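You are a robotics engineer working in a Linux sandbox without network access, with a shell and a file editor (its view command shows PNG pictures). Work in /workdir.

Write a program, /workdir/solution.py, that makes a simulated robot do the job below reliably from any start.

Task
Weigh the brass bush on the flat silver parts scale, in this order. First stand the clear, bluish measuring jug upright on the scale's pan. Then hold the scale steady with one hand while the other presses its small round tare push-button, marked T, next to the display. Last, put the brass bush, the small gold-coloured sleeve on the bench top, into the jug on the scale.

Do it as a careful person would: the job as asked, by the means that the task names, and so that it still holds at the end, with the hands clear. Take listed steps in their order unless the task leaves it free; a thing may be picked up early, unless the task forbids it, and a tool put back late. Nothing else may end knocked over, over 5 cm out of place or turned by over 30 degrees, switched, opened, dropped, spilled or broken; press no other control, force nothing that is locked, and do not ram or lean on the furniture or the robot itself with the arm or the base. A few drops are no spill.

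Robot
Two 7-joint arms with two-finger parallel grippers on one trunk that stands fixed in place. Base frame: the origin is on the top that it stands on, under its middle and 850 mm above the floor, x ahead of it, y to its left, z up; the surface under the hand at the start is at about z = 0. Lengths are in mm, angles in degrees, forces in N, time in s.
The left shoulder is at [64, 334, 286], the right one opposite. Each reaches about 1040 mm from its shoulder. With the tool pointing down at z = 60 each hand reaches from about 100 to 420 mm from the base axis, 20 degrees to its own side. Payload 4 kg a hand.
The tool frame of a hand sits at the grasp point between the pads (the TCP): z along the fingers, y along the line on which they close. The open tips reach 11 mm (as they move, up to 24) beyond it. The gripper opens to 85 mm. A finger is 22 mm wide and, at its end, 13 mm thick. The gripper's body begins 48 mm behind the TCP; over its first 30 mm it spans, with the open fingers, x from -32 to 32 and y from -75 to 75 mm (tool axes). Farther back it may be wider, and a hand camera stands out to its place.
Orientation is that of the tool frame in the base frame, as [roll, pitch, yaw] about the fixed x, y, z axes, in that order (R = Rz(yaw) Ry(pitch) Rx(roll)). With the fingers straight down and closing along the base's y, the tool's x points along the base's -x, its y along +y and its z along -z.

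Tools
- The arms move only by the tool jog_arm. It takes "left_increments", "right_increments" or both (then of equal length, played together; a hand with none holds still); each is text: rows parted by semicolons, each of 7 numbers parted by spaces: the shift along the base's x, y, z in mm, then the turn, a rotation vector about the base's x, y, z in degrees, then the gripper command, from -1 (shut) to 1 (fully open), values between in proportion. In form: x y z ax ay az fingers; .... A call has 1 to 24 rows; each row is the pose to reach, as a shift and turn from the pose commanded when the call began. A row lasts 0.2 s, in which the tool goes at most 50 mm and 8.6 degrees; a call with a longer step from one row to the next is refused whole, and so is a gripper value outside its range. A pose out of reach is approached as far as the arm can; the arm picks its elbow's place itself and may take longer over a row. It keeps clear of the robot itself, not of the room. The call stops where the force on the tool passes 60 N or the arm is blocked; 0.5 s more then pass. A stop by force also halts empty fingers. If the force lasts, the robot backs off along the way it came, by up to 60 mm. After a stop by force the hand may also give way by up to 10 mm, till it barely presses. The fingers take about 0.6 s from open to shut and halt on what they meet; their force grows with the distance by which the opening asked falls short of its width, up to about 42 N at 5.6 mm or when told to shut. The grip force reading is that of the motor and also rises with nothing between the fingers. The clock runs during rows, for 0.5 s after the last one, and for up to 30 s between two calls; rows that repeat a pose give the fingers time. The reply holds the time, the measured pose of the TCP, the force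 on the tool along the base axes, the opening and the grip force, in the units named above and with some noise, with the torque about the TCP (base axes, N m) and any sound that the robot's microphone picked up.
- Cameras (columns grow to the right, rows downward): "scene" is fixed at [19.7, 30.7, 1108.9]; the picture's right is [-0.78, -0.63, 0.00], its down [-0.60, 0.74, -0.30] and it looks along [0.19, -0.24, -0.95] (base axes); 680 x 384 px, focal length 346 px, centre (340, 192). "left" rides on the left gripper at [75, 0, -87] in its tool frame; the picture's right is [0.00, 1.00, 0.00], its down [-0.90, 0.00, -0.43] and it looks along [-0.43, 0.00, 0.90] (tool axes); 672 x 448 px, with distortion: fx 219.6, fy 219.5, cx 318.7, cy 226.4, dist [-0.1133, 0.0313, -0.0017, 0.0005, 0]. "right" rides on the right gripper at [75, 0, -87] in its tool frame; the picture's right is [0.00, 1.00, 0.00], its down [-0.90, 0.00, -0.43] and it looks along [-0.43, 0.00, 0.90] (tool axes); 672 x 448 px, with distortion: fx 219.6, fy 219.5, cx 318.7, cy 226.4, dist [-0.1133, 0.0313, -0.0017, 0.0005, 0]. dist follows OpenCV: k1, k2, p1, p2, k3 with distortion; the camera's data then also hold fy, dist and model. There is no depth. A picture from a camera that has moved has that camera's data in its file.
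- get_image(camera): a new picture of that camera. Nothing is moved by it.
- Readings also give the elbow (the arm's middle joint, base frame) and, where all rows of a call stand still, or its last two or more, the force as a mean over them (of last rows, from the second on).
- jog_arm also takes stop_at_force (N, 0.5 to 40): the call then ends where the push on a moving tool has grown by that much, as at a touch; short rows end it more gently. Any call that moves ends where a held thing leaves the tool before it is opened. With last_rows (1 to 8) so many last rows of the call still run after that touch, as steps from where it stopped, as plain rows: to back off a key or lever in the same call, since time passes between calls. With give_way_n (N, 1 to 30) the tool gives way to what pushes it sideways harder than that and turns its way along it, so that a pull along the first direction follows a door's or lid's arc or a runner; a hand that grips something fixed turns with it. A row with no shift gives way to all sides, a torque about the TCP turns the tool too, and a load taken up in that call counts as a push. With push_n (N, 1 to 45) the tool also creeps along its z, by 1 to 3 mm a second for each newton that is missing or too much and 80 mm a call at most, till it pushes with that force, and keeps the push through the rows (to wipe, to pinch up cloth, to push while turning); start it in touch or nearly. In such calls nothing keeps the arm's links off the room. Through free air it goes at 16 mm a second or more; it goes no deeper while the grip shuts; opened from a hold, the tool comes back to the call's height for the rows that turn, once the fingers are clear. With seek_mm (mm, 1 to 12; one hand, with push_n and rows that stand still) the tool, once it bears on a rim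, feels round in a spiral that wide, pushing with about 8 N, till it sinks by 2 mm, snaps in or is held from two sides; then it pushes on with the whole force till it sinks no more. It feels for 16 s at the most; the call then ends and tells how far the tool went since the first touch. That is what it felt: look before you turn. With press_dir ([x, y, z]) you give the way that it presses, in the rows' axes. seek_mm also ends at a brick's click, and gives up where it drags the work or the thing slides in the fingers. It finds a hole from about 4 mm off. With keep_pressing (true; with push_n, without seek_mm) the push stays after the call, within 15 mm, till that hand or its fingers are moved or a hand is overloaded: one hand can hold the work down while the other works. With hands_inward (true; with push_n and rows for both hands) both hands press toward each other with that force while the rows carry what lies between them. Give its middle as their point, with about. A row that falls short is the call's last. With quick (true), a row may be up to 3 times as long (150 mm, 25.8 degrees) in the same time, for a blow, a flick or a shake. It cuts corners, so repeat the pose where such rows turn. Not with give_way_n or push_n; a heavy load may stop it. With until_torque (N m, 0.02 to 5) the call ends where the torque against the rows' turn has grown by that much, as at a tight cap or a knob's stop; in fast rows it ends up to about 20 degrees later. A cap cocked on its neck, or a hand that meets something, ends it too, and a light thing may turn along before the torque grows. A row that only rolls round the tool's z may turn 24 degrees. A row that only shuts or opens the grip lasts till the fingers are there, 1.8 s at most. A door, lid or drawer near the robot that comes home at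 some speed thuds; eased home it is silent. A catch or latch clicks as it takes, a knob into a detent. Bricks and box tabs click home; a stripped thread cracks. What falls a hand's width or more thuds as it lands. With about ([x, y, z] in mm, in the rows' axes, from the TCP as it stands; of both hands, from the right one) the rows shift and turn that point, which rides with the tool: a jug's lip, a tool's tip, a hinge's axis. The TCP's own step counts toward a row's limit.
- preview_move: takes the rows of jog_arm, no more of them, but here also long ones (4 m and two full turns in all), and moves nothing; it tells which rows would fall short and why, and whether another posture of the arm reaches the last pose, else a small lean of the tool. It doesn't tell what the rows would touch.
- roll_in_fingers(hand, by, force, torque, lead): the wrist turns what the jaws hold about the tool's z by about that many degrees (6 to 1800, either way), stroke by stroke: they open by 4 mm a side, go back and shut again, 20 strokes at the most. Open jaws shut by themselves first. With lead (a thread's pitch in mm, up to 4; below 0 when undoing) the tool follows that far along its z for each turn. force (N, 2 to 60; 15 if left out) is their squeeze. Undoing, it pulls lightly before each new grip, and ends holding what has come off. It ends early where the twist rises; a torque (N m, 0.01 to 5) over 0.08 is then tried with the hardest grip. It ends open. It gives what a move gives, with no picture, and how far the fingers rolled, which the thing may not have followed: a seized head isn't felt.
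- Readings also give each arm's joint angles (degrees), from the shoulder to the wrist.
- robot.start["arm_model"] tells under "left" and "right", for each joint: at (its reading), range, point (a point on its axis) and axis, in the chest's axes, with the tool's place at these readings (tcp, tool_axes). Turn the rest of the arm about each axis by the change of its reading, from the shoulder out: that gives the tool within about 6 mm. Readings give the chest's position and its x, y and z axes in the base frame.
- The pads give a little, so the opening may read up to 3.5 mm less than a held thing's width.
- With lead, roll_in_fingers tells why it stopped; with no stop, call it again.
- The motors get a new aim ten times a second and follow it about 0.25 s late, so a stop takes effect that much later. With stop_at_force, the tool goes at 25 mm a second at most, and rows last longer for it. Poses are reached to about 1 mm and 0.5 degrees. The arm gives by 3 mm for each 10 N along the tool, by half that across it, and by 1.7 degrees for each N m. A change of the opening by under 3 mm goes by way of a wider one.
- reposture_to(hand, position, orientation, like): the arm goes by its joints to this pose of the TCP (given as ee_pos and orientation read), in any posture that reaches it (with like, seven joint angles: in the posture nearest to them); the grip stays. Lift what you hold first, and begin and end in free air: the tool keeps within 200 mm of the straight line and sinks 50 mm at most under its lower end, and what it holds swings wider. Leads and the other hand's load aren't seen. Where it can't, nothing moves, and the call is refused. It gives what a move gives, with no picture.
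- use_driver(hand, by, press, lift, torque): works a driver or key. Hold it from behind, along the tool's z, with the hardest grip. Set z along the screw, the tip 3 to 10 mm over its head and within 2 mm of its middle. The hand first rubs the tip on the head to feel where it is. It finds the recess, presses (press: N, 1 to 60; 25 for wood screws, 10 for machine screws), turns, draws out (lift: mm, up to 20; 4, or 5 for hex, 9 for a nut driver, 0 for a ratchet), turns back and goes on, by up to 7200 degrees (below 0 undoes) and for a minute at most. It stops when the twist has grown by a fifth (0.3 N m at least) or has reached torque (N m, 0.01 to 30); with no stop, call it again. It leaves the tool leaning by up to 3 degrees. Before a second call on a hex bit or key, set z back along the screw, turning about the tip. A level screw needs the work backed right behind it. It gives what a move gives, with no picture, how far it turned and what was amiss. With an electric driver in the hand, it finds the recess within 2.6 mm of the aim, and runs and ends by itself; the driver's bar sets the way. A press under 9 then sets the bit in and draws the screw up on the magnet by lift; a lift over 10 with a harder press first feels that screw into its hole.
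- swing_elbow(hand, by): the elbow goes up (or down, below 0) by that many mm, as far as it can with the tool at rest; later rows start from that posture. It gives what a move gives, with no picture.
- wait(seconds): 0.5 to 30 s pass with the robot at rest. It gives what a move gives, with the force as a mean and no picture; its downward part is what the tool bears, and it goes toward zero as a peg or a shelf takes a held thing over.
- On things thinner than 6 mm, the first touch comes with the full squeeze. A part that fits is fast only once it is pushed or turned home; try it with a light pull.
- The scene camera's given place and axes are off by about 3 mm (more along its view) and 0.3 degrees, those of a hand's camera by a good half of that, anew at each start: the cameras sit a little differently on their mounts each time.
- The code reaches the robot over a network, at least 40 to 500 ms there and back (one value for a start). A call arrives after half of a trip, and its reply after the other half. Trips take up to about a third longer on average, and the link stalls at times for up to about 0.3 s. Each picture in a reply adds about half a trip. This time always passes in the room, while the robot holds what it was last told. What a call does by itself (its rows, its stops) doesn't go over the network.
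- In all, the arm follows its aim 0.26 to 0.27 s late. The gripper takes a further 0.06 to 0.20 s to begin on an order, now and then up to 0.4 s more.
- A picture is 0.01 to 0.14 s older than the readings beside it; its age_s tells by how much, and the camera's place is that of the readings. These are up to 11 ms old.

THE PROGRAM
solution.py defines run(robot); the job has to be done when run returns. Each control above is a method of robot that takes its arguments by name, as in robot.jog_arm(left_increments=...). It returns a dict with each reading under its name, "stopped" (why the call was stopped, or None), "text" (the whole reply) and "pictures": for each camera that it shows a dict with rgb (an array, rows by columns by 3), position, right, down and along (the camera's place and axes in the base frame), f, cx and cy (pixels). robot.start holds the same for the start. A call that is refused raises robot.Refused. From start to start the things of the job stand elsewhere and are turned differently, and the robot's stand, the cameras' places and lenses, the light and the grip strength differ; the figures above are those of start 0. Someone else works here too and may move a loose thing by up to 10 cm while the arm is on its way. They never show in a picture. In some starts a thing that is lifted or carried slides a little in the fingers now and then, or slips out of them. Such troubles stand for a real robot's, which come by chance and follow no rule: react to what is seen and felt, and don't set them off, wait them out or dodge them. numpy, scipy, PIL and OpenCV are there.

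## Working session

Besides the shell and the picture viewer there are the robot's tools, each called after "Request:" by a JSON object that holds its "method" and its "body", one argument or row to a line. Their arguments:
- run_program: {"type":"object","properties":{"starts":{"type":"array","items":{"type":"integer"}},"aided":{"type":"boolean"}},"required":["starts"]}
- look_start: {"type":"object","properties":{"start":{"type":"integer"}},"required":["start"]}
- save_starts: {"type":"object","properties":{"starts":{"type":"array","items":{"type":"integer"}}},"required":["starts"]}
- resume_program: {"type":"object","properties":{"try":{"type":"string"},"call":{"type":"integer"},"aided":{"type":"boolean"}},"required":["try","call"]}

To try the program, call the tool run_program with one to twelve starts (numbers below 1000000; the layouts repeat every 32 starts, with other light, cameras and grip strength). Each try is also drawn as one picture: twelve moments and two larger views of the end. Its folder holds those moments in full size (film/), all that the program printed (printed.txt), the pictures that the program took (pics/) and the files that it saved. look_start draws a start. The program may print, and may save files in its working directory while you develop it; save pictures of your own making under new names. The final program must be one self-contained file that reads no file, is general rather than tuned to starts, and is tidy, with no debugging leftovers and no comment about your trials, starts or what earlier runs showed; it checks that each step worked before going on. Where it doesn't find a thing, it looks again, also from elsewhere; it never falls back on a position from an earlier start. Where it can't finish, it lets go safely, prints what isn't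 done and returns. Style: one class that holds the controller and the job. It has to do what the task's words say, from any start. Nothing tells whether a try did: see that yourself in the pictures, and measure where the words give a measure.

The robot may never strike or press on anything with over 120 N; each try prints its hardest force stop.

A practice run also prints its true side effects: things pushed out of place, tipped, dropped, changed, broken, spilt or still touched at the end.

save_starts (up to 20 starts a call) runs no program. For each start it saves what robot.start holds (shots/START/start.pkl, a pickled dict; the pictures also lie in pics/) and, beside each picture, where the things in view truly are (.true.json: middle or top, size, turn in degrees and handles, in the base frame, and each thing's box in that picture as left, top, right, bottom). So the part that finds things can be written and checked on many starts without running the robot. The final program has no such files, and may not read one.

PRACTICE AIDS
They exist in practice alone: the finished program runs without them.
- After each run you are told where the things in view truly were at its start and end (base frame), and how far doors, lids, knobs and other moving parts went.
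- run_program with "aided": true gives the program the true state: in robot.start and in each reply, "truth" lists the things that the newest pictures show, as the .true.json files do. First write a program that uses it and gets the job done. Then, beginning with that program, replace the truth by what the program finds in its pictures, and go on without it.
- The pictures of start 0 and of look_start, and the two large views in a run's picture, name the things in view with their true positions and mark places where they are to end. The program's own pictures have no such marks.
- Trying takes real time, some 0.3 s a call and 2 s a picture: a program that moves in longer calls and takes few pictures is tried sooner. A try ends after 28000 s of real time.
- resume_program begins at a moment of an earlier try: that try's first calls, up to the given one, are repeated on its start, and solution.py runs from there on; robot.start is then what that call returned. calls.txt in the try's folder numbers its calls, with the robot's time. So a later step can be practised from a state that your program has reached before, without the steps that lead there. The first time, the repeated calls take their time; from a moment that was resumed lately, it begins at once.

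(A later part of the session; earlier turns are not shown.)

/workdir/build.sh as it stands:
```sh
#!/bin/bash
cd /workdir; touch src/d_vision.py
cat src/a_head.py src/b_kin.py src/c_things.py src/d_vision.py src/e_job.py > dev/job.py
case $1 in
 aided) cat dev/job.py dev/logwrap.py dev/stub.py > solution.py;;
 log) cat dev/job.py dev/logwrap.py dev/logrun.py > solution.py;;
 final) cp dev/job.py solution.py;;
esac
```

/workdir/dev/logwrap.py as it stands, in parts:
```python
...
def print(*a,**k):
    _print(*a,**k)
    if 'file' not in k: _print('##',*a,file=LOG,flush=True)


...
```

```bash
cd /workdir && sed -n 420,900p solution.py
```

```text
def rounded_outline(middle, half, corner, count):
    """Points and outward directions along a level rectangle with round corners."""
    points = np.append(half, 0) * heading(np.linspace(0, 360, count, endpoint=False)) * 1.5
    core = np.append(half - corner, 0)
    nearest = np.clip(points, -core, core)
    outward = unit(points - nearest)
    return middle + nearest + corner * outward, outward


def fit_scale(view, places, blur):
    """How well the scale's plate explains the picture at each place, 1 at best."""
    points, outward = rounded_outline(SCALE_TOP * UP, SCALE_HALF, SCALE_CORNER, 48)
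    inner, outer = both_sides(view, on_thing(places[:, None], points),
                              apply(turn(2, places[:, None, 3]), outward), blur)
    edge = np.tanh((inner - outer)[..., BLUE] / 0.2)
    edge[(inner[..., BLUE] > 0.6) & (inner[..., LIGHT] < 0.4)] = 0
    edge[(inner[..., BLUE] > 0.5) & (outer[..., BLUE] > 0.55)] = np.nan
    return mean_shown(np.maximum(edge, -0.1), least=0.4)


def silver_share(view, place):
    """How much of the scale's top looks like silver, or like the jug in front of it."""
    x, y = combinations(range(-75, 76, 15), range(-100, 101, 20))
    values = sample(view, on_thing(place, np.c_[x, y, SCALE_TOP + 0 * x]))
    silver = (np.abs(values[:, BLUE] - 0.45) < 0.3) & (values[:, LIGHT] > -0.7)
    return mean_shown(np.maximum(silver, jug_tint(values)))


def fit_controls(view, places, blur):
    """How well the scale's greenish display and dark button show at each place."""
    display = rounded_outline(DISPLAY, DISPLAY_HALF, 2.0, 20)
    button = rounded_outline(BUTTON, np.full(2, BUTTON_RADIUS), BUTTON_RADIUS, 12)
    fit = 0
    for (points, outward), contrast in ((display, [0, 0, 1 / 0.06]), (button, [-1 / 0.5, 0, 0])):
        inner, outer = both_sides(view, on_thing(places[:, None], points),
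                                  apply(turn(2, places[:, None, 3]), outward), min(blur, 3))
        fit = fit + mean_shown(np.tanh((inner - outer) @ contrast), least=0.8) / 2
    return fit


def jug_tint(values):
    """1 for the tint of the jug, falling to 0 for others."""
    return np.exp(-((values[..., BLUE] - 0.76) / 0.24) ** 4 - ((values[..., GREEN] - 0.1) / 0.06) ** 4
                  - (values[..., LIGHT] / 0.55) ** 4)


def fit_jug(view, places, blur, spout=JUG_SPOUT - JUG_RIM):
    points, outward, weights = cone_outline(view, places, JUG_FOOT, JUG_RIM, JUG_HEIGHT)
    beside = np.abs(wrap(bearing(outward) - places[:, 3:] - 180))
    level = (points[..., 2] - places[:, 2:3]) / JUG_HEIGHT
    points += (spout * shortfall(beside, 48) * level ** 6)[..., None] * outward
    inner, outer = both_sides(view, points, outward, blur)
    edge = np.tanh(np.abs(inner - outer)[..., BLUE] / 0.25) * (1 - jug_tint(outer) / 2)
    body = jug_tint(sample(view, points - 12 * outward))
    return mean_shown(edge * body, weights, least=0.5)


def fit_handle(view, places):
    """How well the jug's handle and spout show at each place."""
    points = on_thing(places[:, None], HANDLE_LINE)
    along = apply(turn(2, places[:, None, 3]), np.gradient(HANDLE_LINE, axis=0))
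    across = 16 * unit(np.cross(along, points - view["position"]))
    left, middle, right = (sample(view, points + k * across)[..., BLUE] for k in (-1, 0, 1))
    ridge = np.tanh((middle - np.maximum(left, right)) / 0.15)
    spout = sample(view, on_thing(places, [-JUG_SPOUT + 6, 0, JUG_HEIGHT - 2]))
    return (np.nan_to_num(np.maximum(ridge, 0), nan=0.25).mean(-1)
            + 0.15 * np.nan_to_num(jug_tint(spout), nan=0.5))


def gold_tint(values):
    """1 for the tint of brass, falling to 0 for wood, orange, lemon and others."""
    blue, green = values[..., BLUE], values[..., GREEN]
    return (np.clip((3 * green - blue - 0.1) / 0.2, 0, 1) * np.clip((0.22 - green) / 0.06, 0, 1)
            * np.clip((green + blue / 3 + 0.42) / 0.1, 0, 1))


def fit_bush(view, places, blur, shape):
    points, outward, weights = cone_outline(view, places + [0, 0, shape[0], 0], *shape[1:])
    inner, outer = both_sides(view, points, outward, max(blur, 2))
    step = inner - outer
    edge = np.tanh(np.hypot(np.maximum(3 * step[..., GREEN] - step[..., BLUE], 0) / 0.3,
                            step[..., LIGHT] / 0.8))
    body = np.fmax(gold_tint(inner), gold_tint(sample(view, points - 8 * outward)))
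    around = sample(view, points + 12 * outward)
    around = np.maximum(gold_tint(around), np.clip(-around[..., BLUE] / 0.4 - 0.5, 0, 1))
    lemon = np.clip((sample(view, points - 6 * outward)[..., GREEN] - 0.2) / 0.06, 0, 1)
    return (mean_shown(edge * body, weights, least=0.6) * (1 - mean_shown(around, weights))
            * (1 - mean_shown(lemon, weights)) ** 2)


def refined(fit, place, turning=0.0):
    """The best place near a rough one; turning is the degrees to try for each mm."""
    x, y, yaw = combinations((0, -1, 1), (0, -1, 1), (0, -turning, turning) if turning else (0,))
    for step in (6.0, 3.0, 1.5, 0.7):
        for _ in range(4):
            trials = place + step * np.c_[x, y, 0 * x, yaw]
            best = fit(trials, step).argmax()
            place = trials[best]
            if not best:
                break
    return place


def peaks(places, scores, spacing, count):
    """The best places, kept apart from each other."""
    chosen, scores = [], scores.copy()
    while len(chosen) < count and len(scores) and scores.max() > 0.1:
        chosen.append(places[scores.argmax()])
        scores[apart(places, chosen[-1]) < spacing] = 0
    return chosen


def bench_grid(step):
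    """Places all over the part of the bench that the arms can reach."""
    x, y = np.meshgrid(np.arange(-250, 850, step), np.arange(-1000, 1000, step), indexing="ij")
    return np.stack([x, y, 0 * x, 0 * x], -1).astype(float)


def standing(places, scale):
    """The places with their feet on the bench or, where it lies under them, on the scale."""
    places = places * [1, 1, 0, 1]
    if scale is not None:
        over = (np.abs(within_thing(scale, places[..., :3])[..., :2]) < SCALE_HALF).all(-1)
        places[..., 2] = SCALE_TOP * over
    return places


def alike(places, known, distance, degrees=180.0):
    """Whether places lie near a known one, if there is one."""
    if known is None:
        return np.zeros(places.shape[:-1], bool)
    return (apart(places, known) < distance) & (np.abs(wrap(places[..., 3] - known[3])) <= degrees)


def best_of(candidates):
    """The place of the highest score, or None."""
    return max(candidates, key=lambda candidate: candidate[0], default=(0, None))[1]


def aligned_scale(view, place):
    return refined(lambda places, blur: fit_scale(view, places, blur)
                   + fit_controls(view, places, blur) / 2, place, 0.6)


def rough_scales(view):
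    """Places where a silver plate of the scale's size may lie."""
    step = 6.0
    grid = bench_grid(step)
    values = sample(view, grid[..., :3] + SCALE_TOP * UP)
    silver = np.clip(values[..., BLUE] / 0.15 - 1.6, -1, 1)
    silver[jug_tint(values) > 0.5] = 0
    silver = np.nan_to_num(silver).astype(np.float32)
    cells = step * np.dstack([*np.mgrid[-27:28, -27:28], np.zeros((55, 55))])
    yaws, responses = np.arange(0.0, 180.0, 10.0), []
    for yaw in yaws:
        outside = (np.abs(cells @ turn(2, yaw))[..., :2] - SCALE_HALF).max(-1)
        band = (np.abs(outside) < 22) * -np.sign(outside)
        responses.append(cv2.filter2D(silver, -1, band / np.abs(band).sum(),
                                      borderType=cv2.BORDER_CONSTANT))
    grid[..., 3] = yaws[np.argmax(responses, 0)]
    return peaks(grid.reshape(-1, 4), np.max(responses, 0).ravel(), 45, 6)


def locate_scale(view, places):
    """The scale's place; its controls must show unless it lies about as it was last seen."""
    known, found = places.get("scale"), []
    for place in rough_scales(view) + ([] if known is None else [known]):
        place = refined(lambda some, blur: fit_scale(view, some, blur), place, 0.6)
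        ends = place + np.array([[0, 0, 0, 0], [0, 0, 0, 180]])
        proof = fit_controls(view, ends, 3) + 0.3 * alike(ends, known, 130, 20)
        place = aligned_scale(view, ends[proof.argmax()])
        fit, controls = fit_scale(view, place[None], 3)[0], fit_controls(view, place[None], 2)[0]
        unmoved = alike(place, known, 20, 8)
        if (fit > 0.55 and silver_share(view, place) > 0.6
                and (controls > 0.3 or alike(place, known, 130, 20))):
            found.append((fit + max(controls, 0) + 0.08 * unmoved,
                          place if controls > 0.3 or unmoved else None))
    return best_of(found)


def locate_jug(view, places):
    """The upright jug's place; its handle must show unless it stands near where it was."""
    known, scale, found = places.get("jug"), places.get("scale"), []
    if view["position"][2] < (SCALE_TOP if known is None else known[2]) + JUG_HEIGHT + 48:
        return None
    grid = standing(bench_grid(9.0).reshape(-1, 4), scale)
    tint = jug_tint(sample(view, grid[:, None, :3] + np.outer([20, 55, 90, 125], UP)))
    grid = grid[mean_shown(tint, least=0.25) > 0.5]
    for place in peaks(grid, fit_jug(view, grid, 7, 0), 40, 3) + ([] if known is None else [known]):
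        for spout in (0, JUG_SPOUT - JUG_RIM):
            place = standing(refined(
                lambda some, blur: fit_jug(view, standing(some, scale), blur, spout), place), scale)
            turned = np.c_[np.tile(place[:3], (120, 1)), np.arange(-180, 180, 3)]
            score = fit_handle(view, turned) + fit_jug(view, turned, 2)
            if alike(place, known, 130):
                score += 0.4 * shortfall(np.abs(wrap(turned[:, 3] - known[3])), 60) ** 0.5
            place = turned[ndimage.gaussian_filter1d(score, 1.5, mode="wrap").argmax()]
        fit, handle = fit_jug(view, place[None], 4)[0], fit_handle(view, place[None])[0]
        if (fit > 0.5 and alike(place, known, 20)
                or fit > 0.62 and (handle > 0.5 or alike(place, known, 130))):
            found.append((fit + 0.05 * alike(place, known, 20), place))
    return best_of(found)


def locate_bush(view, places, shape=BUSH_STANDING):
    known, scale, found = places.get("bush"), places.get("scale"), []
    grid = standing(bench_grid(5.0), scale)
    tint = np.nan_to_num(gold_tint(sample(view, grid[..., :3] + BUSH_HEIGHT / 2 * UP)))
    grid = grid[ndimage.uniform_filter(tint, 5) > 0.25]
    for place in peaks(grid, fit_bush(view, grid, 4, shape), 25, 4):
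        place = standing(refined(
            lambda some, blur: fit_bush(view, standing(some, scale), blur, shape), place), scale)
        score = fit_bush(view, place[None], 4, shape)[0] + 0.1 * alike(place, known, 130)
        if score > 0.65:
            found.append((score, place))
    return best_of(found)


def locate_handled_bush(view, places):
    """Once lifted, the bush may also lie on its side; that counts from above, near where it was."""
    place = locate_bush(view, places)
    if place is None:
        lying, eye = locate_bush(view, places, BUSH_LYING), view["position"]
        if lying is not None and alike(lying, places.get("bush"), 300) and apart(lying, eye) < eye[2]:
            return lying
    return place


LOCATORS = {"scale": locate_scale, "jug": locate_jug, "bush": locate_bush}


def read_display(view, scale):
    """True if the display shows a single digit, False if it shows more, None if it is illegible."""
    place = aligned_scale(view, scale)
    x, y = np.meshgrid(np.arange(-26.0, 27), np.arange(-7.0, 8))
    values = sample(view, on_thing(place, DISPLAY + np.dstack([x, y, 0 * x])))
    if np.isnan(values).any() or fit_controls(view, place[None], 2)[0] < 0.3:
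        return None
    ink = np.percentile(values[..., LIGHT], 85) - np.sort(values[..., LIGHT], 0)[:5].mean(0)
    digit, unit_sign = ink[14:25].max(), ink[29:40].max()
    sides = np.array([ink[1:9].max(), ink[-9:-1].max()]) / max(min(digit, unit_sign), 1e-3)
    if min(digit, unit_sign) < 0.15:
        return None
    return True if sides.max() < 0.35 else False if sides.min() > 0.5 else None


def carve(view):
    """The cells through which a picture shows bare wood, and those where it shows other things."""
    eye = view["position"]
    below = eye[2] - CELLS[..., 2:]
    bench = eye + (CELLS - eye) * eye[2] / np.maximum(below, 40)
    values = sample(view, bench[..., None, :] + 8 * heading([0, 120, 240]))
    shown = np.isfinite(values).all((-1, -2)) & (below[..., 0] > 40)
    wood = (np.abs(values) < [0.7, 0.2, 0.05]).all((-1, -2))
    return shown & wood, shown & ~wood


# ---------------------------------------------------------------- the controller and the job
class BushWeigher:
    """Looks, plans and moves both arms; whatever goes wrong in a step raises RuntimeError."""

    STEPS = ("standing the jug on the scale", "taring the scale", "putting the bush into the jug")
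    ROUNDS, PATIENCE, TRIES = 32, 9, 5
    HOLD_FORCE = 10.0
    PINCH_OPENING, BUSH_OPENING = 48.0, 62.0
    JUG_HOVER, JUG_CARRY, BUSH_HOVER, TOUCH_HOVER = 74.0, 52.0, 60.0, 32.0
    BUSH_GRIP_HEIGHT, BUSH_DEPTH, DROP_HOVER, LOOKOUT_HEIGHT = 31.0, 54.0, 112.0, 420.0

    def __init__(self, robot):
        self.robot = robot
        self.state = robot.start
        self.opening = {hand: FULL_OPENING for hand in HANDS}
        self.load = {hand: None for hand in HANDS}
        self.free_height = {hand: 0.0 for hand in HANDS}
        self.failed_postures = {hand: [] for hand in HANDS}
        self.poor_grips = []
        self.random = np.random.default_rng(0)
        self.locators = dict(LOCATORS)
        self.places, self.lost = {}, set(LOCATORS)
        self.empty = (apart(CELLS[..., None, :], ROBOT_FEET) < 110).any(-1)
        self.filled = np.zeros_like(self.empty)
        self.clutter_distance = None
        self.tared = False
        self.steps_done = 0

    # ------------------------------------------------------------ readings
    @staticmethod
    def other(hand):
        return HANDS[hand == "left"]

    def joints(self, hand):
        return np.array(self.state[f"{hand}_joint angles"], float)

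    def pose(self, hand):
        axes = Rotation.from_euler("xyz", self.state[f"{hand}_orientation"], degrees=True)
        return pose_from(self.state[f"{hand}_ee_pos"], axes.as_matrix())

    def width(self, hand):
        return self.state[f"{hand}_gripper_width"]

    def tool(self, hand):
        """Balls that cover the gripper and what it holds, in the tool frame."""
        balls = hand_balls(self.width(hand))
        return balls if self.load[hand] is None else np.vstack([balls, self.load[hand]["balls"]])

    def arm(self, hand):
        return arm_balls(hand, self.joints(hand), self.tool(hand))

    def mishap(self, hand, message, joints=None):
        """An error to raise; later plans will shun the posture in which it came about."""
        self.failed_postures[hand].append(self.joints(hand) if joints is None else joints)
        return RuntimeError(message)

    # ------------------------------------------------------------ looking
    def look(self, camera):
        picture = self.robot.get_image(camera=camera)["pictures"][camera]
        balls = [TRUNK_BALLS]
        for hand in HANDS:
            tool = np.vstack([hand_balls(self.width(hand)), KNUCKLE_BALLS])
            balls += [mirrored(hand, COLUMN_BALLS), arm_balls(hand, self.joints(hand), tool)]
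        return make_view(picture, np.vstack(balls))

    def is_credible(self, name, place, eye):
        """A sighting far from a thing's last place counts only if it is lost and the view is steep."""
        return (alike(place, self.places.get(name), 150)
                or name in self.lost and apart(place, eye) < 1.8 * eye[2])

    def spot(self, names, cameras):
        """Update the places of things from new pictures; tells whether all of them showed."""
        views, all_seen = [self.look(camera) for camera in cameras], True
        for name in names:
            found = ((view["position"], self.locators[name](view, self.places)) for view in views)
            found = [(np.linalg.norm(eye - place[:3]), place) for eye, place in found
                     if place is not None and self.is_credible(name, place, eye)]
            if not found:
                all_seen = False
                continue
            distance, place = min(found, key=lambda sighting: sighting[0])
            if distance < 450 or not alike(place, self.places.get(name), 25):
                self.places[name] = place
            self.lost.discard(name)
        self.note_clutter(views)
        return all_seen

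    def note_clutter(self, views):
        """Keep track of the space that things other than those of the job may fill."""
        for empty, filled in map(carve, views):
            self.empty |= empty
            self.filled |= filled
        for name in self.places.keys() - self.lost:
            self.empty[apart(CELLS, self.places[name]) < FOOTPRINTS[name]] = True
        clutter = np.logical_and.accumulate(~self.empty, -1) & self.filled
        self.clutter_distance = CELL * (ndimage.distance_transform_edt(~clutter) - 0.5)

    def spot_from(self, name, hand):
        """Look for a thing, from close by if this hand's camera shows it."""
        return self.spot([name], [hand]) or self.spot([name], ["scene", self.other(hand)])

    def confirm(self, name, hand):
        if not self.spot_from(name, hand):
            self.lost.add(name)
            raise self.mishap(hand, f"the {name} is not in sight")

    def check_unmoved(self, name, before, distance, degrees=180.0):
        if not alike(self.places[name], before, distance, degrees):
            raise RuntimeError(f"the {name} is not where it was seen before")

    def mind_jug(self, hand):
        """Before a hand goes down beside the jug, see that it has not been moved into the way."""
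        before = self.places.get("jug")
        if before is not None and self.spot_from("jug", hand):
            self.check_unmoved("jug", before, 16)

    def lookouts(self, points):
        """Bring a hand's camera high over each point in turn, and yield that hand."""
        yaws, leans = combinations(range(0, 360, 45), (0, 20))
        for point in points:
            poses = make_pose([*point[:2], self.LOOKOUT_HEIGHT], yaws, 0.0, leans)
            poses[:, :3] -= pose_axes(poses) @ HAND_CAMERA
            options = []
            for hand in HANDS:
                cost, joints = self.rate_poses(hand, poses, 0.0, self.tool(hand),
                                               self.parked_partner(hand), start=self.joints(hand))
                options += [(cost[k], hand, joints[k, 0]) for k in ranked(cost)[:1]]
            if options:
                _, hand, joints = min(options, key=lambda option: option[0])
                self.travel({hand: joints})
                yield hand

    def search(self, name):
        """If a thing is lost, look for it from above: where it was last, then all over the bench."""
        if name in self.lost:
            last = [self.places[name]] if name in self.places else []
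            if not any(self.spot([name], [hand, "scene"])
                       for hand in self.lookouts([*last, *SEARCH_POINTS])):
                raise RuntimeError(f"the {name} cannot be found")

    # ------------------------------------------------------------ moving
    def jog(self, hand, rows, **options):
        """Play rows of shift and turn; returns why the call stopped, if it did."""
        command = 2 * self.opening[hand] / FULL_OPENING - 1
        text = ";".join(" ".join(f"{value:.3f}" for value in (*row, command)) for row in rows)
        self.state = self.robot.jog_arm(**{f"{hand}_increments": text}, **options)
        self.check_load(hand)
        return self.state["stopped"]

    def shift(self, hand, target, speed=120.0, **options):
        """Move the tool in a straight line; returns why it stopped, if it did."""
        here = self.pose(hand)
        spin = Rotation.from_matrix(pose_axes(target) @ pose_axes(here).T).as_rotvec(degrees=True)
        move = np.concatenate([target[:3] - here[:3], spin])
        count = max(np.linalg.norm(move[:3]) / (0.2 * speed), np.linalg.norm(spin) / 5)
        count = min(int(count) + 1, 24)
        stopped = self.jog(hand, np.linspace(0, move, count + 1)[1:], **options)
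        if not stopped and np.linalg.norm(self.pose(hand)[:3] - target[:3]) > 6:
            raise self.mishap(hand, f"the {hand} hand fell short of its aim")
        return stopped

    def rise(self, hand, height, speed=70.0):
        self.shift(hand, raised(self.pose(hand), height), speed)

    def retreat(self, hand):
        """Go straight back up to where the hand is known to be free."""
        for _ in range(2):  # The first move after a slip is cut short.
            height = self.free_height[hand] - self.pose(hand)[2]
            if height > 3:
                self.jog(hand, np.linspace(0, [0, 0, height, 0, 0, 0], int(height / 15) + 2)[1:])
        self.free_height[hand] = 0.0

    def set_opening(self, hand, opening):
        if opening != self.opening[hand]:
            self.opening[hand] = opening
            self.jog(hand, np.zeros((1, 6)))

    def wait(self, seconds):
        self.state = self.robot.wait(seconds=seconds)

    def follow(self, hand, corners):
        """Go through these postures, in steps short enough to stay on the planned path."""
        for corner in corners:
            start = self.joints(hand)
            if self.lowest(hand, corner) < JUG_HEIGHT + SCALE_TOP < self.lowest(hand, start):
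                self.mind_jug(hand)
            count = int(np.abs(corner - start)[:6].max() / 55) + 1
            for joints in np.linspace(start, corner, count + 1)[1:]:
                position, axes = tool_frame(hand, joints)
                orientation = Rotation.from_matrix(axes).as_euler("xyz", degrees=True)
                try:
                    self.state = self.robot.reposture_to(
                        hand=hand, position=position.tolist(), orientation=orientation.tolist(),
                        like=joints.tolist())
                except self.robot.Refused as refusal:
                    raise self.mishap(hand, f"a move was refused: {refusal}", joints) from refusal
                self.free_height[hand] = position[2]
                self.check_load(hand)
                if self.state["stopped"]:
                    raise self.mishap(hand, f"the {hand} arm was stopped: {self.state['stopped']}")

    def parked(self, hand):
        """A posture with the hand raised on its own side, out of the other arm's way."""
        joints = self.joints(hand)
        if np.abs(joints - PARKED)[:6].max() < 8:
            return joints
        return np.append(PARKED[:6], np.clip(joints[6], -150, 150))

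    def travel(self, goals):
        """Take the arms to these postures, in an order in which neither blocks the other.

        An arm that has no goal is parked.
        """
        a, b = sorted(((hand, goals.get(hand, self.parked(hand))) for hand in HANDS),
                      key=lambda move: move[0] in goals)
        a_aside, b_aside = ((hand, self.parked(hand)) for hand, _ in (a, b))
        for moves in ([a, b], [b, a], [b_aside, a, b], [a_aside, b, a],
                      [a_aside, b_aside, a, b], [b_aside, a_aside, b, a]):
            routes = self.routes(moves)
            if routes is not None:
                for hand, corners in routes:
                    self.follow(hand, corners)
```

```bash
cd /workdir && sed -n 900,1475p solution.py
```

```text
                    self.follow(hand, corners)
                return
        for hand, goal in goals.items():
            self.failed_postures[hand].append(goal)
        raise RuntimeError("the arms have no free way")

    # ------------------------------------------------------------ planning
    def clearance(self, hand, balls, partner, touching=None):
        """Least gap from an arm's balls to the robot, the bench and the known things.

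        touching is the name of a thing that the fingers may meet, and how far the rest of the
        hand may go down into it.
        """
        fixed = [TRUNK_BALLS, mirrored(self.other(hand), COLUMN_BALLS)]
        gap = gaps(balls, np.vstack(fixed + ([] if partner is None else [partner]))).min(-1)
        lower, upper = balls[..., UPPER_ARM_BALLS + 3:, :], balls[..., :UPPER_ARM_BALLS, :]
        gap = np.minimum(gap, gaps(lower, mirrored(hand, COLUMN_BALLS)).min(-1))
        gap = np.minimum(gap, gaps(lower, upper).min(-1))
        body = balls[..., :BODY_BALLS, :]
        gap = np.minimum(gap, (body[..., 2] - body[..., 3]).min(-1) - SCALE_TOP)
        for name in POSTS.keys() & self.places.keys():
            posts = np.c_[on_thing(self.places[name], POSTS[name][:, :3]), POSTS[name][:, 3:]]
            if touching and name == touching[0]:
                near = 2 * post_gaps(body, posts - [0, 0, touching[1], 0, 0])
            else:
                near = post_gaps(balls, posts)
            gap = np.minimum(gap, near.min(-1))
        return gap

    def clutter_cost(self, balls):
        """How near the balls come to space that other things on the bench may fill."""
        cells = np.moveaxis((balls[..., :3] - CELLS[0, 0, 0]) / CELL, -1, 0)
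        gap = ndimage.map_coordinates(self.clutter_distance, cells, order=1, mode="nearest")
        gap += np.maximum(balls[..., 2] - CLUTTER_TOP, 0) - balls[..., 3]
        return 12 * np.sqrt((shortfall(np.maximum(gap, -15), 30) ** 2).sum(-1))

    def posture_cost(self, hand, joints, tool, partner, touching=None):
        """How cramped postures are; infinite for those that cannot be used."""
        cost = np.full(joints.shape[:-1], np.inf)
        usable = joint_room(joints) > 2.5
        parts = [np.zeros(0)]
        for start in range(0, usable.sum(), 1000):
            chunk = joints[usable][start:start + 1000]
            balls = arm_balls(hand, chunk, tool)
            gap = self.clearance(hand, balls, partner, touching)
            part = (40 * shortfall(joint_room(chunk), 18) + 10 * shortfall(abs(chunk[:, 5]), 20)
                    + 50 * shortfall(gap, 40) + self.clutter_cost(balls))
            for failed in self.failed_postures[hand]:
                part += 80 * shortfall(np.abs(chunk - failed).max(-1), 40)
            parts.append(np.where(gap > 3, part, np.inf))
        cost[usable] = np.concatenate(parts)
        return cost

    def rate_poses(self, hand, poses, hover, tool, partner, touching=None, start=None):
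        """Cost of coming down onto each pose from above, and the postures above and on it."""
        joints = solve_arm(hand, raised(poses, hover)[:, None], ARM_STYLES)
        natural = (joint_room(joints) > 2.5) & (np.abs(joints[..., [2, 4]]).max(-1) < 115)
        index, style = np.nonzero(natural)
        above = joints[index, style]
        pairs = np.stack([above, nudge_arm(hand, poses[index], above)], 1)
        cost = self.posture_cost(hand, pairs, tool, partner, touching).max(-1)
        cost += 0.1 * np.abs(ARM_STYLES[style, 0]) + 0.05 * np.abs(above[:, [2, 4]]).sum(-1)
        if start is not None:
            cost += 0.04 * np.abs(above - start).max(-1)
        best_cost, best = np.full(len(poses), np.inf), np.zeros((len(poses), 2, 7))
        for k in np.argsort(-cost):
            best_cost[index[k]], best[index[k]] = cost[k], pairs[k]
        return best_cost, best

    def parked_partner(self, hand):
        return arm_balls(self.other(hand), PARKED, hand_balls(FULL_OPENING))

    def lowest(self, hand, joints):
        """Height of the lowest point of the forearm, the hand and its load."""
        balls = arm_balls(hand, joints, self.tool(hand))[..., UPPER_ARM_BALLS - 2:, :]
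        return (balls[..., 2] - balls[..., 3]).min(-1)

    def gap(self, hand, joints):
        return self.clearance(hand, arm_balls(hand, joints, self.tool(hand)),
                              self.arm(self.other(hand)))

    def is_free(self, hand, corners, margin):
        """Whether a path keeps a margin, and its height, wherever its two ends do."""
        path = joint_path(corners)
        room, height = joint_room(path), self.lowest(hand, path)
        if (room.min() < min(2, room[[0, -1]].min())
                or height.min() < min(CLUTTER_TOP, height[[0, -1]].min() - 6)):
            return False
        gap = self.gap(hand, path)
        return gap.min() > min(margin, gap[[0, -1]].min() - 3)

    def way_up(self, hand, joints):
        """Postures from this one steeply up to above all clutter."""
        reach, angle, righting = combinations((0, 25, 55), range(0, 360, 45), (0, 12))
        corners = [joints]
        while self.lowest(hand, corners[-1]) < CLUTTER_TOP:
            pose = pose_from(*tool_frame(hand, corners[-1]))
            poses = np.tile(raised(pose, min(55, CLUTTER_TOP + 15 - self.lowest(hand, corners[-1]))),
                            (len(reach), 1))
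            poses[:, :3] += reach[:, None] * heading(angle)
            poses[:, 5] -= np.clip(pose[5], -righting, righting)
            options = nudge_arm(hand, poses, np.tile(corners[-1], (len(poses), 1)))
            cost = 0.1 * (reach + righting) + self.posture_cost(
                hand, options, self.tool(hand), self.arm(self.other(hand)))
            free = (options[k] for k in ranked(cost)
                    if self.is_free(hand, [corners[-1], options[k]], 12))
            corners.append(next(free, None))
            if corners[-1] is None or len(corners) > 12:
                raise RuntimeError(f"the {hand} arm has no way up")
        return self.straightened(hand, corners)

    def straightened(self, hand, corners):
        """Leave out the corners that hardly change a path."""
        def clutter(some):
            return self.clutter_cost(arm_balls(hand, joint_path(some), self.tool(hand))).max()

        kept, index = [corners[0]], 0
        while index < len(corners) - 1:
            for end in range(len(corners) - 1, index, -1):
                short = [corners[index], corners[end]]
                if end == index + 1 or (self.is_free(hand, short, 20)
                                        and clutter(short) < clutter(corners[index:end + 1]) + 2):
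                    break
            kept.append(corners[end])
            index = end
        return kept

    def way_across(self, hand, first, last):
        """Postures to pass between two high ones, so as to miss the robot itself."""
        spread = np.array([35, 25, 30, 25, 20, 25, 10.0]) * self.random.uniform(0.2, 1.5, (800, 1))
        vias = (first + last) / 2 + spread * self.random.normal(size=spread.shape)
        vias = vias[(joint_room(vias) > 8) & (self.lowest(hand, vias) > CLUTTER_TOP)]
        vias = vias[self.gap(hand, vias) > 35]
        length = np.linalg.norm(vias - first, axis=-1) + np.linalg.norm(vias - last, axis=-1)
        for detour in itertools.chain([[]], vias[np.argsort(length), None], zip(vias, vias[1:])):
            if self.is_free(hand, [first, *detour, last], 25):
                return list(detour)
        raise RuntimeError(f"the {hand} arm has no way across")

    def route(self, hand, goal):
        """Postures that lead to goal: up, across above all clutter, and down."""
        start = self.joints(hand)
        if np.abs(goal - start).max() < 1.5:
            return []
        if gaps(arm_balls(hand, goal, self.tool(hand)), self.arm(self.other(hand))).min() < 6:
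            raise RuntimeError(f"the other arm is in the {hand} one's place")
        track = tool_frame(hand, joint_path([start, goal]))[0]
        if (apart(track, track[-1]).max() < 110 and np.abs(goal - start).max() < 60
                and self.is_free(hand, [start, goal], 20)):
            return [goal]
        up, down = self.way_up(hand, start), self.way_up(hand, goal)[::-1]
        return up[1:] + self.way_across(hand, up[-1], down[0]) + down

    def routes(self, moves):
        """Routes for moves in a row, each planned for where the others leave the arms, or None."""
        readings, routes = self.state, []
        try:
            for hand, goal in moves:
                routes.append((hand, self.route(hand, goal)))
                self.state = {**self.state, f"{hand}_joint angles": goal}
        except RuntimeError:
            return None
        finally:
            self.state = readings
        return routes

    def low_route(self, hand, goal):
        """Cost and postures of the best way to carry a load to goal, low over the bench."""
        start = self.joints(hand)
        ends = pose_from(*tool_frame(hand, np.array([start, goal])))
        yaws = np.unwrap(pose_from(*tool_frame(hand, joint_path([start, goal])))[:, 3], period=360)
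        ends[:, 3] = yaws[[0, -1]]
        length = max(apart(*ends), 1.0)
        count = int(max(length / 150, np.abs(goal - start)[:6].max() / 35)) + 1
        climbs = [(0.0, 1.0)]
        if ends[1, 2] > ends[0, 2] + 40:
            climbs = [(max(1 - 220 / length, 0), max(1 - 150 / length, 0.01)),
                      (0.0, np.clip(1 - 150 / length, 0.01, 0.15))]
        best = np.inf, None
        for early, climb in enumerate(climbs):
            share = np.linspace(0, 1, max(count, 2) + 1)
            share = np.union1d(share[np.abs(share[:, None] - climb).min(-1) > 0.1], [0, *climb, 1])
            guide = start + np.outer(share, goal - start)
            bow = np.outer(np.sin(np.pi * share), heading(bearing(ends[1] - ends[0]) + 90))
            for bulge in (0, -50, 50, -110, 110, -180, 180, -260, 260):
                poses = ends[0] + np.outer(share, ends[1] - ends[0])
                poses[:, :3] += bulge * bow
                poses[:, 2] = np.interp(share, climb, ends[:, 2])
                corners = nudge_arm(hand, poses, guide)
                if np.isnan(corners).any() or np.abs(np.diff(corners[:, :6], axis=0)).max() > 54:
                    continue
                path = joint_path(corners)
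                gap = self.gap(hand, path)
                path = path[np.argmax((gap > 3) | (gap < gap[0] - 3)):]  # A tight spot may be left.
                cost = self.posture_cost(hand, path, self.tool(hand), self.arm(self.other(hand)))
                cost = (cost.max() + cost.mean()) / 2 + 0.05 * abs(bulge) + 6 * early
                if cost < best[0]:
                    best = cost, corners[1:]
        return best

    def carry(self, hand, poses, hover, extra_cost, touching=None):
        """Carry the load to above the best of these poses; returns that pose's index."""
        tool = self.tool(hand)
        cost, joints = self.rate_poses(hand, poses, hover, tool, self.arm(self.other(hand)),
                                       touching, self.joints(hand))
        cost += extra_cost
        routes = {k: self.low_route(hand, joints[k, 0]) for k in ranked(cost)[:4]}
        if not routes:
            raise RuntimeError(f"the {hand} hand cannot get there with its load")
        best = min(routes, key=lambda k: cost[k] + routes[k][0])
        if np.isfinite(routes[best][0]):
            self.follow(hand, routes[best][1])
        else:
            self.travel({hand: joints[best, 0]})
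        return best

    # ------------------------------------------------------------ picking up and letting go
    def pick_up(self, name, plan, opening, hover, widths):
        """Come down on a thing while watching it, and grip it."""
        hand, above, grasp_pose = plan
        planned = self.places[name]
        self.set_opening(hand, opening)
        self.travel({hand: above})
        for height in (hover - 22, 0.0):
            self.confirm(name, hand)
            self.check_unmoved(name, planned, 20, 20 if name == "jug" else 180)
            place = np.append(self.places[name][:3], planned[3])
            if self.shift(hand, raised(grasp_pose(place), height), speed=25, stop_at_force=5):
                raise self.mishap(hand, f"the fingers met something on the way down to the {name}")
        self.spot([name], [hand])
        self.check_unmoved(name, place, 12)
        self.set_opening(hand, 0.0)
        if not widths[0] < self.width(hand) < widths[1]:
            self.set_opening(hand, opening)
            raise self.mishap(hand, f"the fingers missed the {name}")
        here = self.pose(hand)
        balls = placed(HELD_BALLS[name], place[:3] - here[:3], turn(2, place[3]))
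        self.load[hand] = {"name": name, "width": self.width(hand), "from": here, "place": place,
                           "balls": placed(balls, np.zeros(3), pose_axes(here).T)}
        del self.places[name]

    def forget_load(self, hand):
        """From now on expect the load to stand under the hand, till a picture shows it."""
        load, pose = self.load[hand], self.pose(hand)
        name, turned = load["name"], pose[3] - load["from"][3]
        position = pose[:3] + turn(2, turned) @ (load["place"][:3] - load["from"][:3])
        place = standing(np.append(position, load["place"][3] + turned), self.places["scale"])
        self.places[name], self.load[hand] = place, None
        self.lost.add(name)
        self.free_height[hand] = max(self.free_height[hand], place[2] + POSTS[name][0, 2] + 60)

    def check_load(self, hand):
        load = self.load[hand]
        if load is not None and self.width(hand) < 0.4 * load["width"]:
            self.forget_load(hand)
            raise RuntimeError(f"the {load['name']} slipped out of the {hand} hand")

    def let_go(self, hand):
        self.forget_load(hand)
        self.set_opening(hand, self.width(hand) + 30)
        self.retreat(hand)

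    def put_back(self, hand):
        """Set the load down where it was taken from; failing that, next time, where it is."""
        load = self.load[hand]
        if not load.get("going back"):
            load["going back"] = True
            self.carry(hand, load["from"][None], 45.0, 0.0)
        floor = self.pose(hand)
        floor[2] = load["from"][2] - load["place"][2] - 25
        self.shift(hand, floor, speed=20, stop_at_force=3)
        self.let_go(hand)

    def recover(self):
        """Set down whatever is held and lift both hands off the work."""
        for hand in HANDS:
            if self.load[hand] is not None:
                self.put_back(hand)
            self.retreat(hand)

    # ------------------------------------------------------------ step 1: the jug
    def jug_targets(self):
        """Places for the jug on the pan, and a cost for a handle that points at the display."""
        scale, turns = self.places["scale"], np.arange(-180.0, 180.0, 30.0)
        places = np.c_[np.tile(on_thing(scale, PAN), (len(turns), 1)), scale[3] + 90 + turns]
        return places, 20 * (turns / 180) ** 2

    def plan_pinch(self):
        """The hand for the jug, its posture above it, and the pinch as a function of its place."""
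        grasps = combinations((-120, -90, -60, 60, 90, 120), (1, -1), (0, -14, 14, -28, 28))
        targets, target_cost = self.jug_targets()
        pinches = pinch_pose(self.places["jug"], grasps)
        tool, options = hand_balls(self.PINCH_OPENING), []
        for hand in HANDS:
            cost, joints = self.rate_poses(hand, pinches, self.JUG_HOVER, tool,
                                           self.parked_partner(hand), ("jug", 0), self.joints(hand))
            cost += 0.3 * np.abs(grasps[2])
            options += [(cost[k], hand, joints[k, 0], grasps[:, k])
                        for k in np.nonzero(np.isfinite(cost))[0]]
        best = np.inf, None
        for cost, hand, above, grasp in sorted(options, key=lambda option: option[0]):
            if cost > best[0]:
                break
            onward, _ = self.rate_poses(hand, pinch_pose(targets, grasp), self.JUG_CARRY - SCALE_TOP,
                                        tool, self.parked_partner(hand), ("jug", 0), above)
            if cost + (onward + target_cost).min() < best[0]:
                best = cost + (onward + target_cost).min(), (hand, above, grasp)
        if best[1] is None:
            raise RuntimeError("no hand can take the jug to the scale")
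        hand, above, grasp = best[1]
        return hand, above, lambda place: pinch_pose(place, grasp)

    def stand_jug_on_scale(self):
        hand, _, grasp_pose = plan = self.plan_pinch()
        self.pick_up("jug", plan, self.PINCH_OPENING, self.JUG_HOVER, (1.8, 12.0))
        self.rise(hand, self.JUG_CARRY - self.load[hand]["place"][2])
        hover = self.JUG_CARRY - SCALE_TOP
        for _ in range(self.TRIES):
            targets, cost = self.jug_targets()
            choice = self.carry(hand, grasp_pose(targets), hover, cost)
            self.confirm("scale", hand)
            target = np.append(on_thing(self.places["scale"], PAN), targets[choice, 3])
            if apart(target, targets[choice]) > 20:
                continue
            self.shift(hand, raised(grasp_pose(target), hover))
            touched = self.shift(hand, raised(grasp_pose(target), -25), speed=12, stop_at_force=3)
            self.spot(["scale"], [hand])
            if touched and apart(target, on_thing(self.places["scale"], PAN)) < 14:
                self.let_go(hand)
                return
            self.retreat(hand)
        raise RuntimeError("the jug cannot be set on the pan")

    # ------------------------------------------------------------ step 2: the tare
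    def touches(self, hand, spots):
        """Ways to put the shut fingers on one of these spots of the scale, cheapest first.

        Each is its cost, the arm's balls there, the posture above, and the spot, yaw and lean.
        """
        scale, tool = self.places["scale"], hand_balls(0.0)
        index, turns, leans = combinations(range(len(spots)), range(0, 360, 18),
                                           (-34, -24, -15, 24, 34, 44, 55, 66))
        spots = spots[index.astype(int)]
        rear = spots[:, 1] > 0
        spots[:, 1] += rear * TIP_HALF_EDGE * np.abs(heading(turns)[:, 0])
        poses = touch_pose(on_thing(scale, spots), scale[3] + turns, leans)
        cost, joints = self.rate_poses(hand, poses, self.TOUCH_HOVER, tool, None,
                                       start=self.joints(hand))
        outward = -np.sign(leans) * heading(turns)[:, 1]
        rim_cost = np.where(outward > 0.8, 45 - 30 * outward, np.inf)
        cost += 0.2 * np.abs(leans) + np.where(rear, rim_cost, 0)
        return [(cost[k], arm_balls(hand, joints[k, 1], tool), joints[k, 0],
                 (spots[k], poses[k, 3], leans[k])) for k in ranked(cost)]

    def plan_tare(self):
        """The holding hand, then the posture above and the touch for it and for the other hand."""
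        best = np.inf, None
        for holder in HANDS:
            holds = self.touches(holder, HOLD_SPOTS)
            if not holds:
                continue
            hold_cost, hold_balls = (np.array([hold[k] for hold in holds]) for k in (0, 1))
            for press_cost, press_balls, *press in self.touches(self.other(holder), BUTTON[None]):
                gap = gaps(hold_balls, press_balls).min(-1)
                cost = np.where(gap > 10, press_cost + hold_cost + 60 * shortfall(gap, 55), np.inf)
                if cost.min() < best[0]:
                    best = cost.min(), (holder, holds[cost.argmin()][2:], press)
        if best[1] is None:
            raise RuntimeError("the two hands cannot reach the scale together")
        return best[1]

    def aim_at_scale(self, hand, touch, planned):
        """The pose for a touch, after a close look at the scale."""
        spot, yaw, lean = touch
        self.confirm("scale", hand)
        self.check_unmoved("scale", planned, 18, 8)
        return touch_pose(on_thing(self.places["scale"], spot), yaw, lean)

    def hold_scale(self, hand, pose):
        if (self.shift(hand, raised(pose, 12), stop_at_force=4)
                or not self.shift(hand, raised(pose, -8), speed=8, stop_at_force=3)):
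            raise self.mishap(hand, "the holding hand did not come down on the scale")
        self.jog(hand, np.zeros((8, 6)), push_n=self.HOLD_FORCE, press_dir=[0, 0, -1],
                 keep_pressing=True)
        self.check_hold(hand, pose)

    def check_hold(self, hand, pose):
        if (self.state[f"{hand}_contact_force"][2] < 0.4 * self.HOLD_FORCE
                or abs(self.pose(hand)[2] - pose[2]) > 8):
            raise self.mishap(hand, "the scale is not held")

    def press_button(self, hand, pose):
        """Press till the button clicks, trying close beside the aim if it does not."""
        for aside in [np.zeros(3), *(6 * heading(pose[3] + np.array([0, 180, 90, 270])))]:
            aim = pose + np.append(aside, np.zeros(3))
            if self.shift(hand, raised(aim, 7), speed=60, stop_at_force=4):
                break
            self.shift(hand, raised(aim, -8), speed=5, stop_at_force=6)
            clicked = "click" in str(self.state.get("heard"))
            self.rise(hand, 10, speed=10)
            if clicked:
                return
        raise self.mishap(hand, "the tare button did not click")

    def display_is_zero(self):
        """Read the display, from above if need be; where it is illegible, the click must do."""
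        scale = self.places["scale"]
        points = on_thing(scale, DISPLAY + [[0, -20, 0], [0, -110, 0]])
        for camera in itertools.chain(HANDS, self.lookouts(points)):
            zero = read_display(self.look(camera), scale)
            if zero is not None:
                return zero
        return True

    def tare(self):
        planned = self.places["scale"]
        holder, (over_hold, hold), (over_button, press) = self.plan_tare()
        presser = self.other(holder)
        for hand in HANDS:
            self.set_opening(hand, 0.0)
        self.travel({holder: over_hold, presser: over_button})
        pose = self.aim_at_scale(holder, hold, planned)
        self.hold_scale(holder, pose)
        self.press_button(presser, self.aim_at_scale(presser, press, self.places["scale"]))
        self.wait(2.0)  # The scale takes its zero a moment after the button is let go.
        self.check_hold(holder, pose)
        self.jog(holder, np.outer(range(1, 7), [0, 0, 1, 0, 0, 0]))
        self.recover()
        self.tared = self.display_is_zero()
        if not self.tared:
            raise self.mishap(holder, "the display does not read zero", over_hold)

    # ------------------------------------------------------------ step 3: the bush
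    def bush_pose(self, place, yaw, lean):
        return make_pose(place[:3] + self.BUSH_GRIP_HEIGHT * UP, yaw, 0.0, lean)

    def drop_poses(self, width):
        """Tool poses as deep in the tapering jug as leaves the fingers room to open, and their cost.

        They have most room when they close along the line from the handle to the spout.
        """
        jug = self.places["jug"]
        turns, leans = combinations(range(0, 360, 15), (0, -10, 10, -20, 20))
        roomy = np.abs(np.sin(np.radians(turns))) > 0.95
        mouth = jug[:3] + JUG_HEIGHT * UP - 3 * np.outer(roomy, heading(jug[3]))
        poses = make_pose(mouth, jug[3] + turns, 0.0, leans)
        depth = self.BUSH_DEPTH - 4.3 * max(width - 2 * BUSH_SLEEVE, 0) - np.abs(leans) - 14 * ~roomy
        poses[:, :2] += KNUCKLE_SETBACK * pose_axes(poses)[:, :2, 2]
        askew = np.minimum(np.abs(np.cos(np.radians(turns))), 0.5)
        cost = 0.8 * np.abs(leans) + 12 * askew + 8 * ~roomy
        return raised(poses, -np.maximum(depth, 12)), cost

    def plan_bush_grip(self):
        """The hand for the bush, its posture above it, and the grip as a function of its place."""
        yaws, leans = combinations(range(0, 360, 15), range(-48, 49, 12))
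        grips = self.bush_pose(self.places["bush"], yaws, leans)
        drops, drop_cost = self.drop_poses(2 * BUSH_SLEEVE)
        tool, best = hand_balls(self.BUSH_OPENING), (np.inf, None)
        for hand in HANDS:
            partner = self.parked_partner(hand)
            cost, joints = self.rate_poses(hand, grips, self.BUSH_HOVER, tool, partner,
                                           ("bush", 0), self.joints(hand))
            onward, _ = self.rate_poses(hand, drops, self.DROP_HOVER, hand_balls(2 * BUSH_SLEEVE),
                                        partner, ("jug", self.BUSH_DEPTH))
            cost += 0.2 * np.abs(leans) + (leans / 9) ** 2 + (onward + drop_cost).min()
            cost += sum(30 * np.cos(np.radians(yaws - yaw)) ** 4 for yaw in self.poor_grips)
            if cost.min() < best[0]:
                k = cost.argmin()
                best = cost[k], (hand, joints[k, 0], yaws[k], leans[k])
        if best[1] is None:
            raise RuntimeError("no hand can take the bush to the jug")
        hand, above, yaw, lean = best[1]
        return hand, above, lambda place: self.bush_pose(place, yaw, lean)

    def take_bush(self):
        """Lift the bush and return the hand; if it is caught by the flange, try other ways first."""
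        hand, *_ = plan = self.plan_bush_grip()
        self.pick_up("bush", plan, self.BUSH_OPENING, self.BUSH_HOVER, (22.0, 51.0))
        self.locators["bush"] = locate_handled_bush
        if self.width(hand) > BUSH_SLEEVE + BUSH_FLANGE and len(self.poor_grips) < 3:
            self.poor_grips.append(self.pose(hand)[3])
            self.forget_load(hand)
            self.set_opening(hand, self.BUSH_OPENING)
            raise RuntimeError("the bush sits badly between the fingers")
        self.poor_grips.clear()
        self.rise(hand, 45.0)
        return hand

    def release_in_jug(self, hand):
        """Open the fingers no more than needed, for the jug is narrow, and draw them out."""
        width = self.width(hand)
        self.forget_load(hand)
        for extra in (4, 8, 14):
            self.set_opening(hand, width + extra)
            self.set_opening(hand, 10.0)
            if self.width(hand) < 16:
                break
            self.rise(hand, 20)
        self.retreat(hand)

    def put_bush_in_jug(self):
        hand = self.take_bush()
        for _ in range(self.TRIES):
            width = self.width(hand)
            poses, cost = self.drop_poses(width)
            choice = self.carry(hand, poses, self.DROP_HOVER, cost, ("jug", self.BUSH_DEPTH))
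            self.confirm("jug", hand)
            if not self.jug_is_on_pan():
                raise RuntimeError("the jug has left the middle of the pan")
            pose = self.drop_poses(width)[0][choice]
            if not alike(pose, poses[choice], 20, 20):
                continue
            self.shift(hand, raised(pose, self.DROP_HOVER - 8))
            touched = self.shift(hand, pose, speed=25, stop_at_force=3)
            depth = self.places["jug"][2] + JUG_HEIGHT - self.pose(hand)[2]
            if depth > 5:
                if touched:
                    self.rise(hand, min(depth, 35))
                self.release_in_jug(hand)
                return
            self.retreat(hand)
        raise RuntimeError("the bush does not go into the jug")

    # ------------------------------------------------------------ the whole job
    def do_next_step(self):
        """See which steps have worked so far, and do the first one that has not."""
        self.spot(LOCATORS, CAMERAS)
        self.search("scale")
        self.search("jug")
        self.steps_done = 0
        if not self.jug_is_on_pan():
            self.tared = self.tared and self.bush_is_in_jug()
            return self.stand_jug_on_scale()
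        self.steps_done = 1
        if not self.tared:
            return self.tare()
        self.steps_done = 2
        self.search("bush")
        if not self.bush_is_in_jug():
            return self.put_bush_in_jug()
        self.steps_done = 3

    def jug_is_on_pan(self):
        return apart(self.places["jug"], on_thing(self.places["scale"], PAN)) < 21

    def bush_is_in_jug(self):
        return alike(self.places["jug"], self.places.get("bush"), JUG_FOOT)

    def clear_hands(self):
        self.travel({})

    def attempt(self, action):
        """Free the hands and act; returns what went wrong, if anything."""
        try:
            self.recover()
            action()
        except (RuntimeError, self.robot.Refused) as trouble:
            print(f"Setback: {trouble}.")
            return str(trouble)
        return None

    def run(self):
        troubles = []
        for _ in range(self.ROUNDS):
            trouble = self.attempt(self.do_next_step)
            troubles += [trouble] if trouble else []
            if self.steps_done == len(self.STEPS) or troubles.count(trouble) == self.PATIENCE:
                break
        undone = list(self.STEPS[self.steps_done:])
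        if all(self.attempt(self.clear_hands) for _ in range(self.TRIES)):
            undone.append("clearing the hands")
        print("Not done: " + ", ".join(undone) + "." if undone else "Done.")


def run(robot):
    BushWeigher(robot).run()
```

```bash
cd /workdir && sed -i 's|"""A sighting far from a thing.s last place counts only if it is lost and the view is steep."""|"""A sighting far from the last place counts only for a lost thing, seen steeply."""|' src/e_job.py && ./build.sh final && awk 'length>102 {print FILENAME": "FNR": "length}' solution.py; grep -n "A sighting far" solution.py; grep -nE "open\(|pickle|truth|imwrite|np\.save|LOG|DEBUG" solution.py; python3 -m pyflakes solution.py 2>/dev/null; python3 -c "import ast;ast.parse(open('/workdir/solution.py').read());print('ok')"; cp solution.py dev/final_b.py; md5sum solution.py
```

```text
745:        """A sighting far from the last place counts only for a lost thing, seen steeply."""
ok
5836d482d7a5fc90a63cf931d61a7020  solution.py
```

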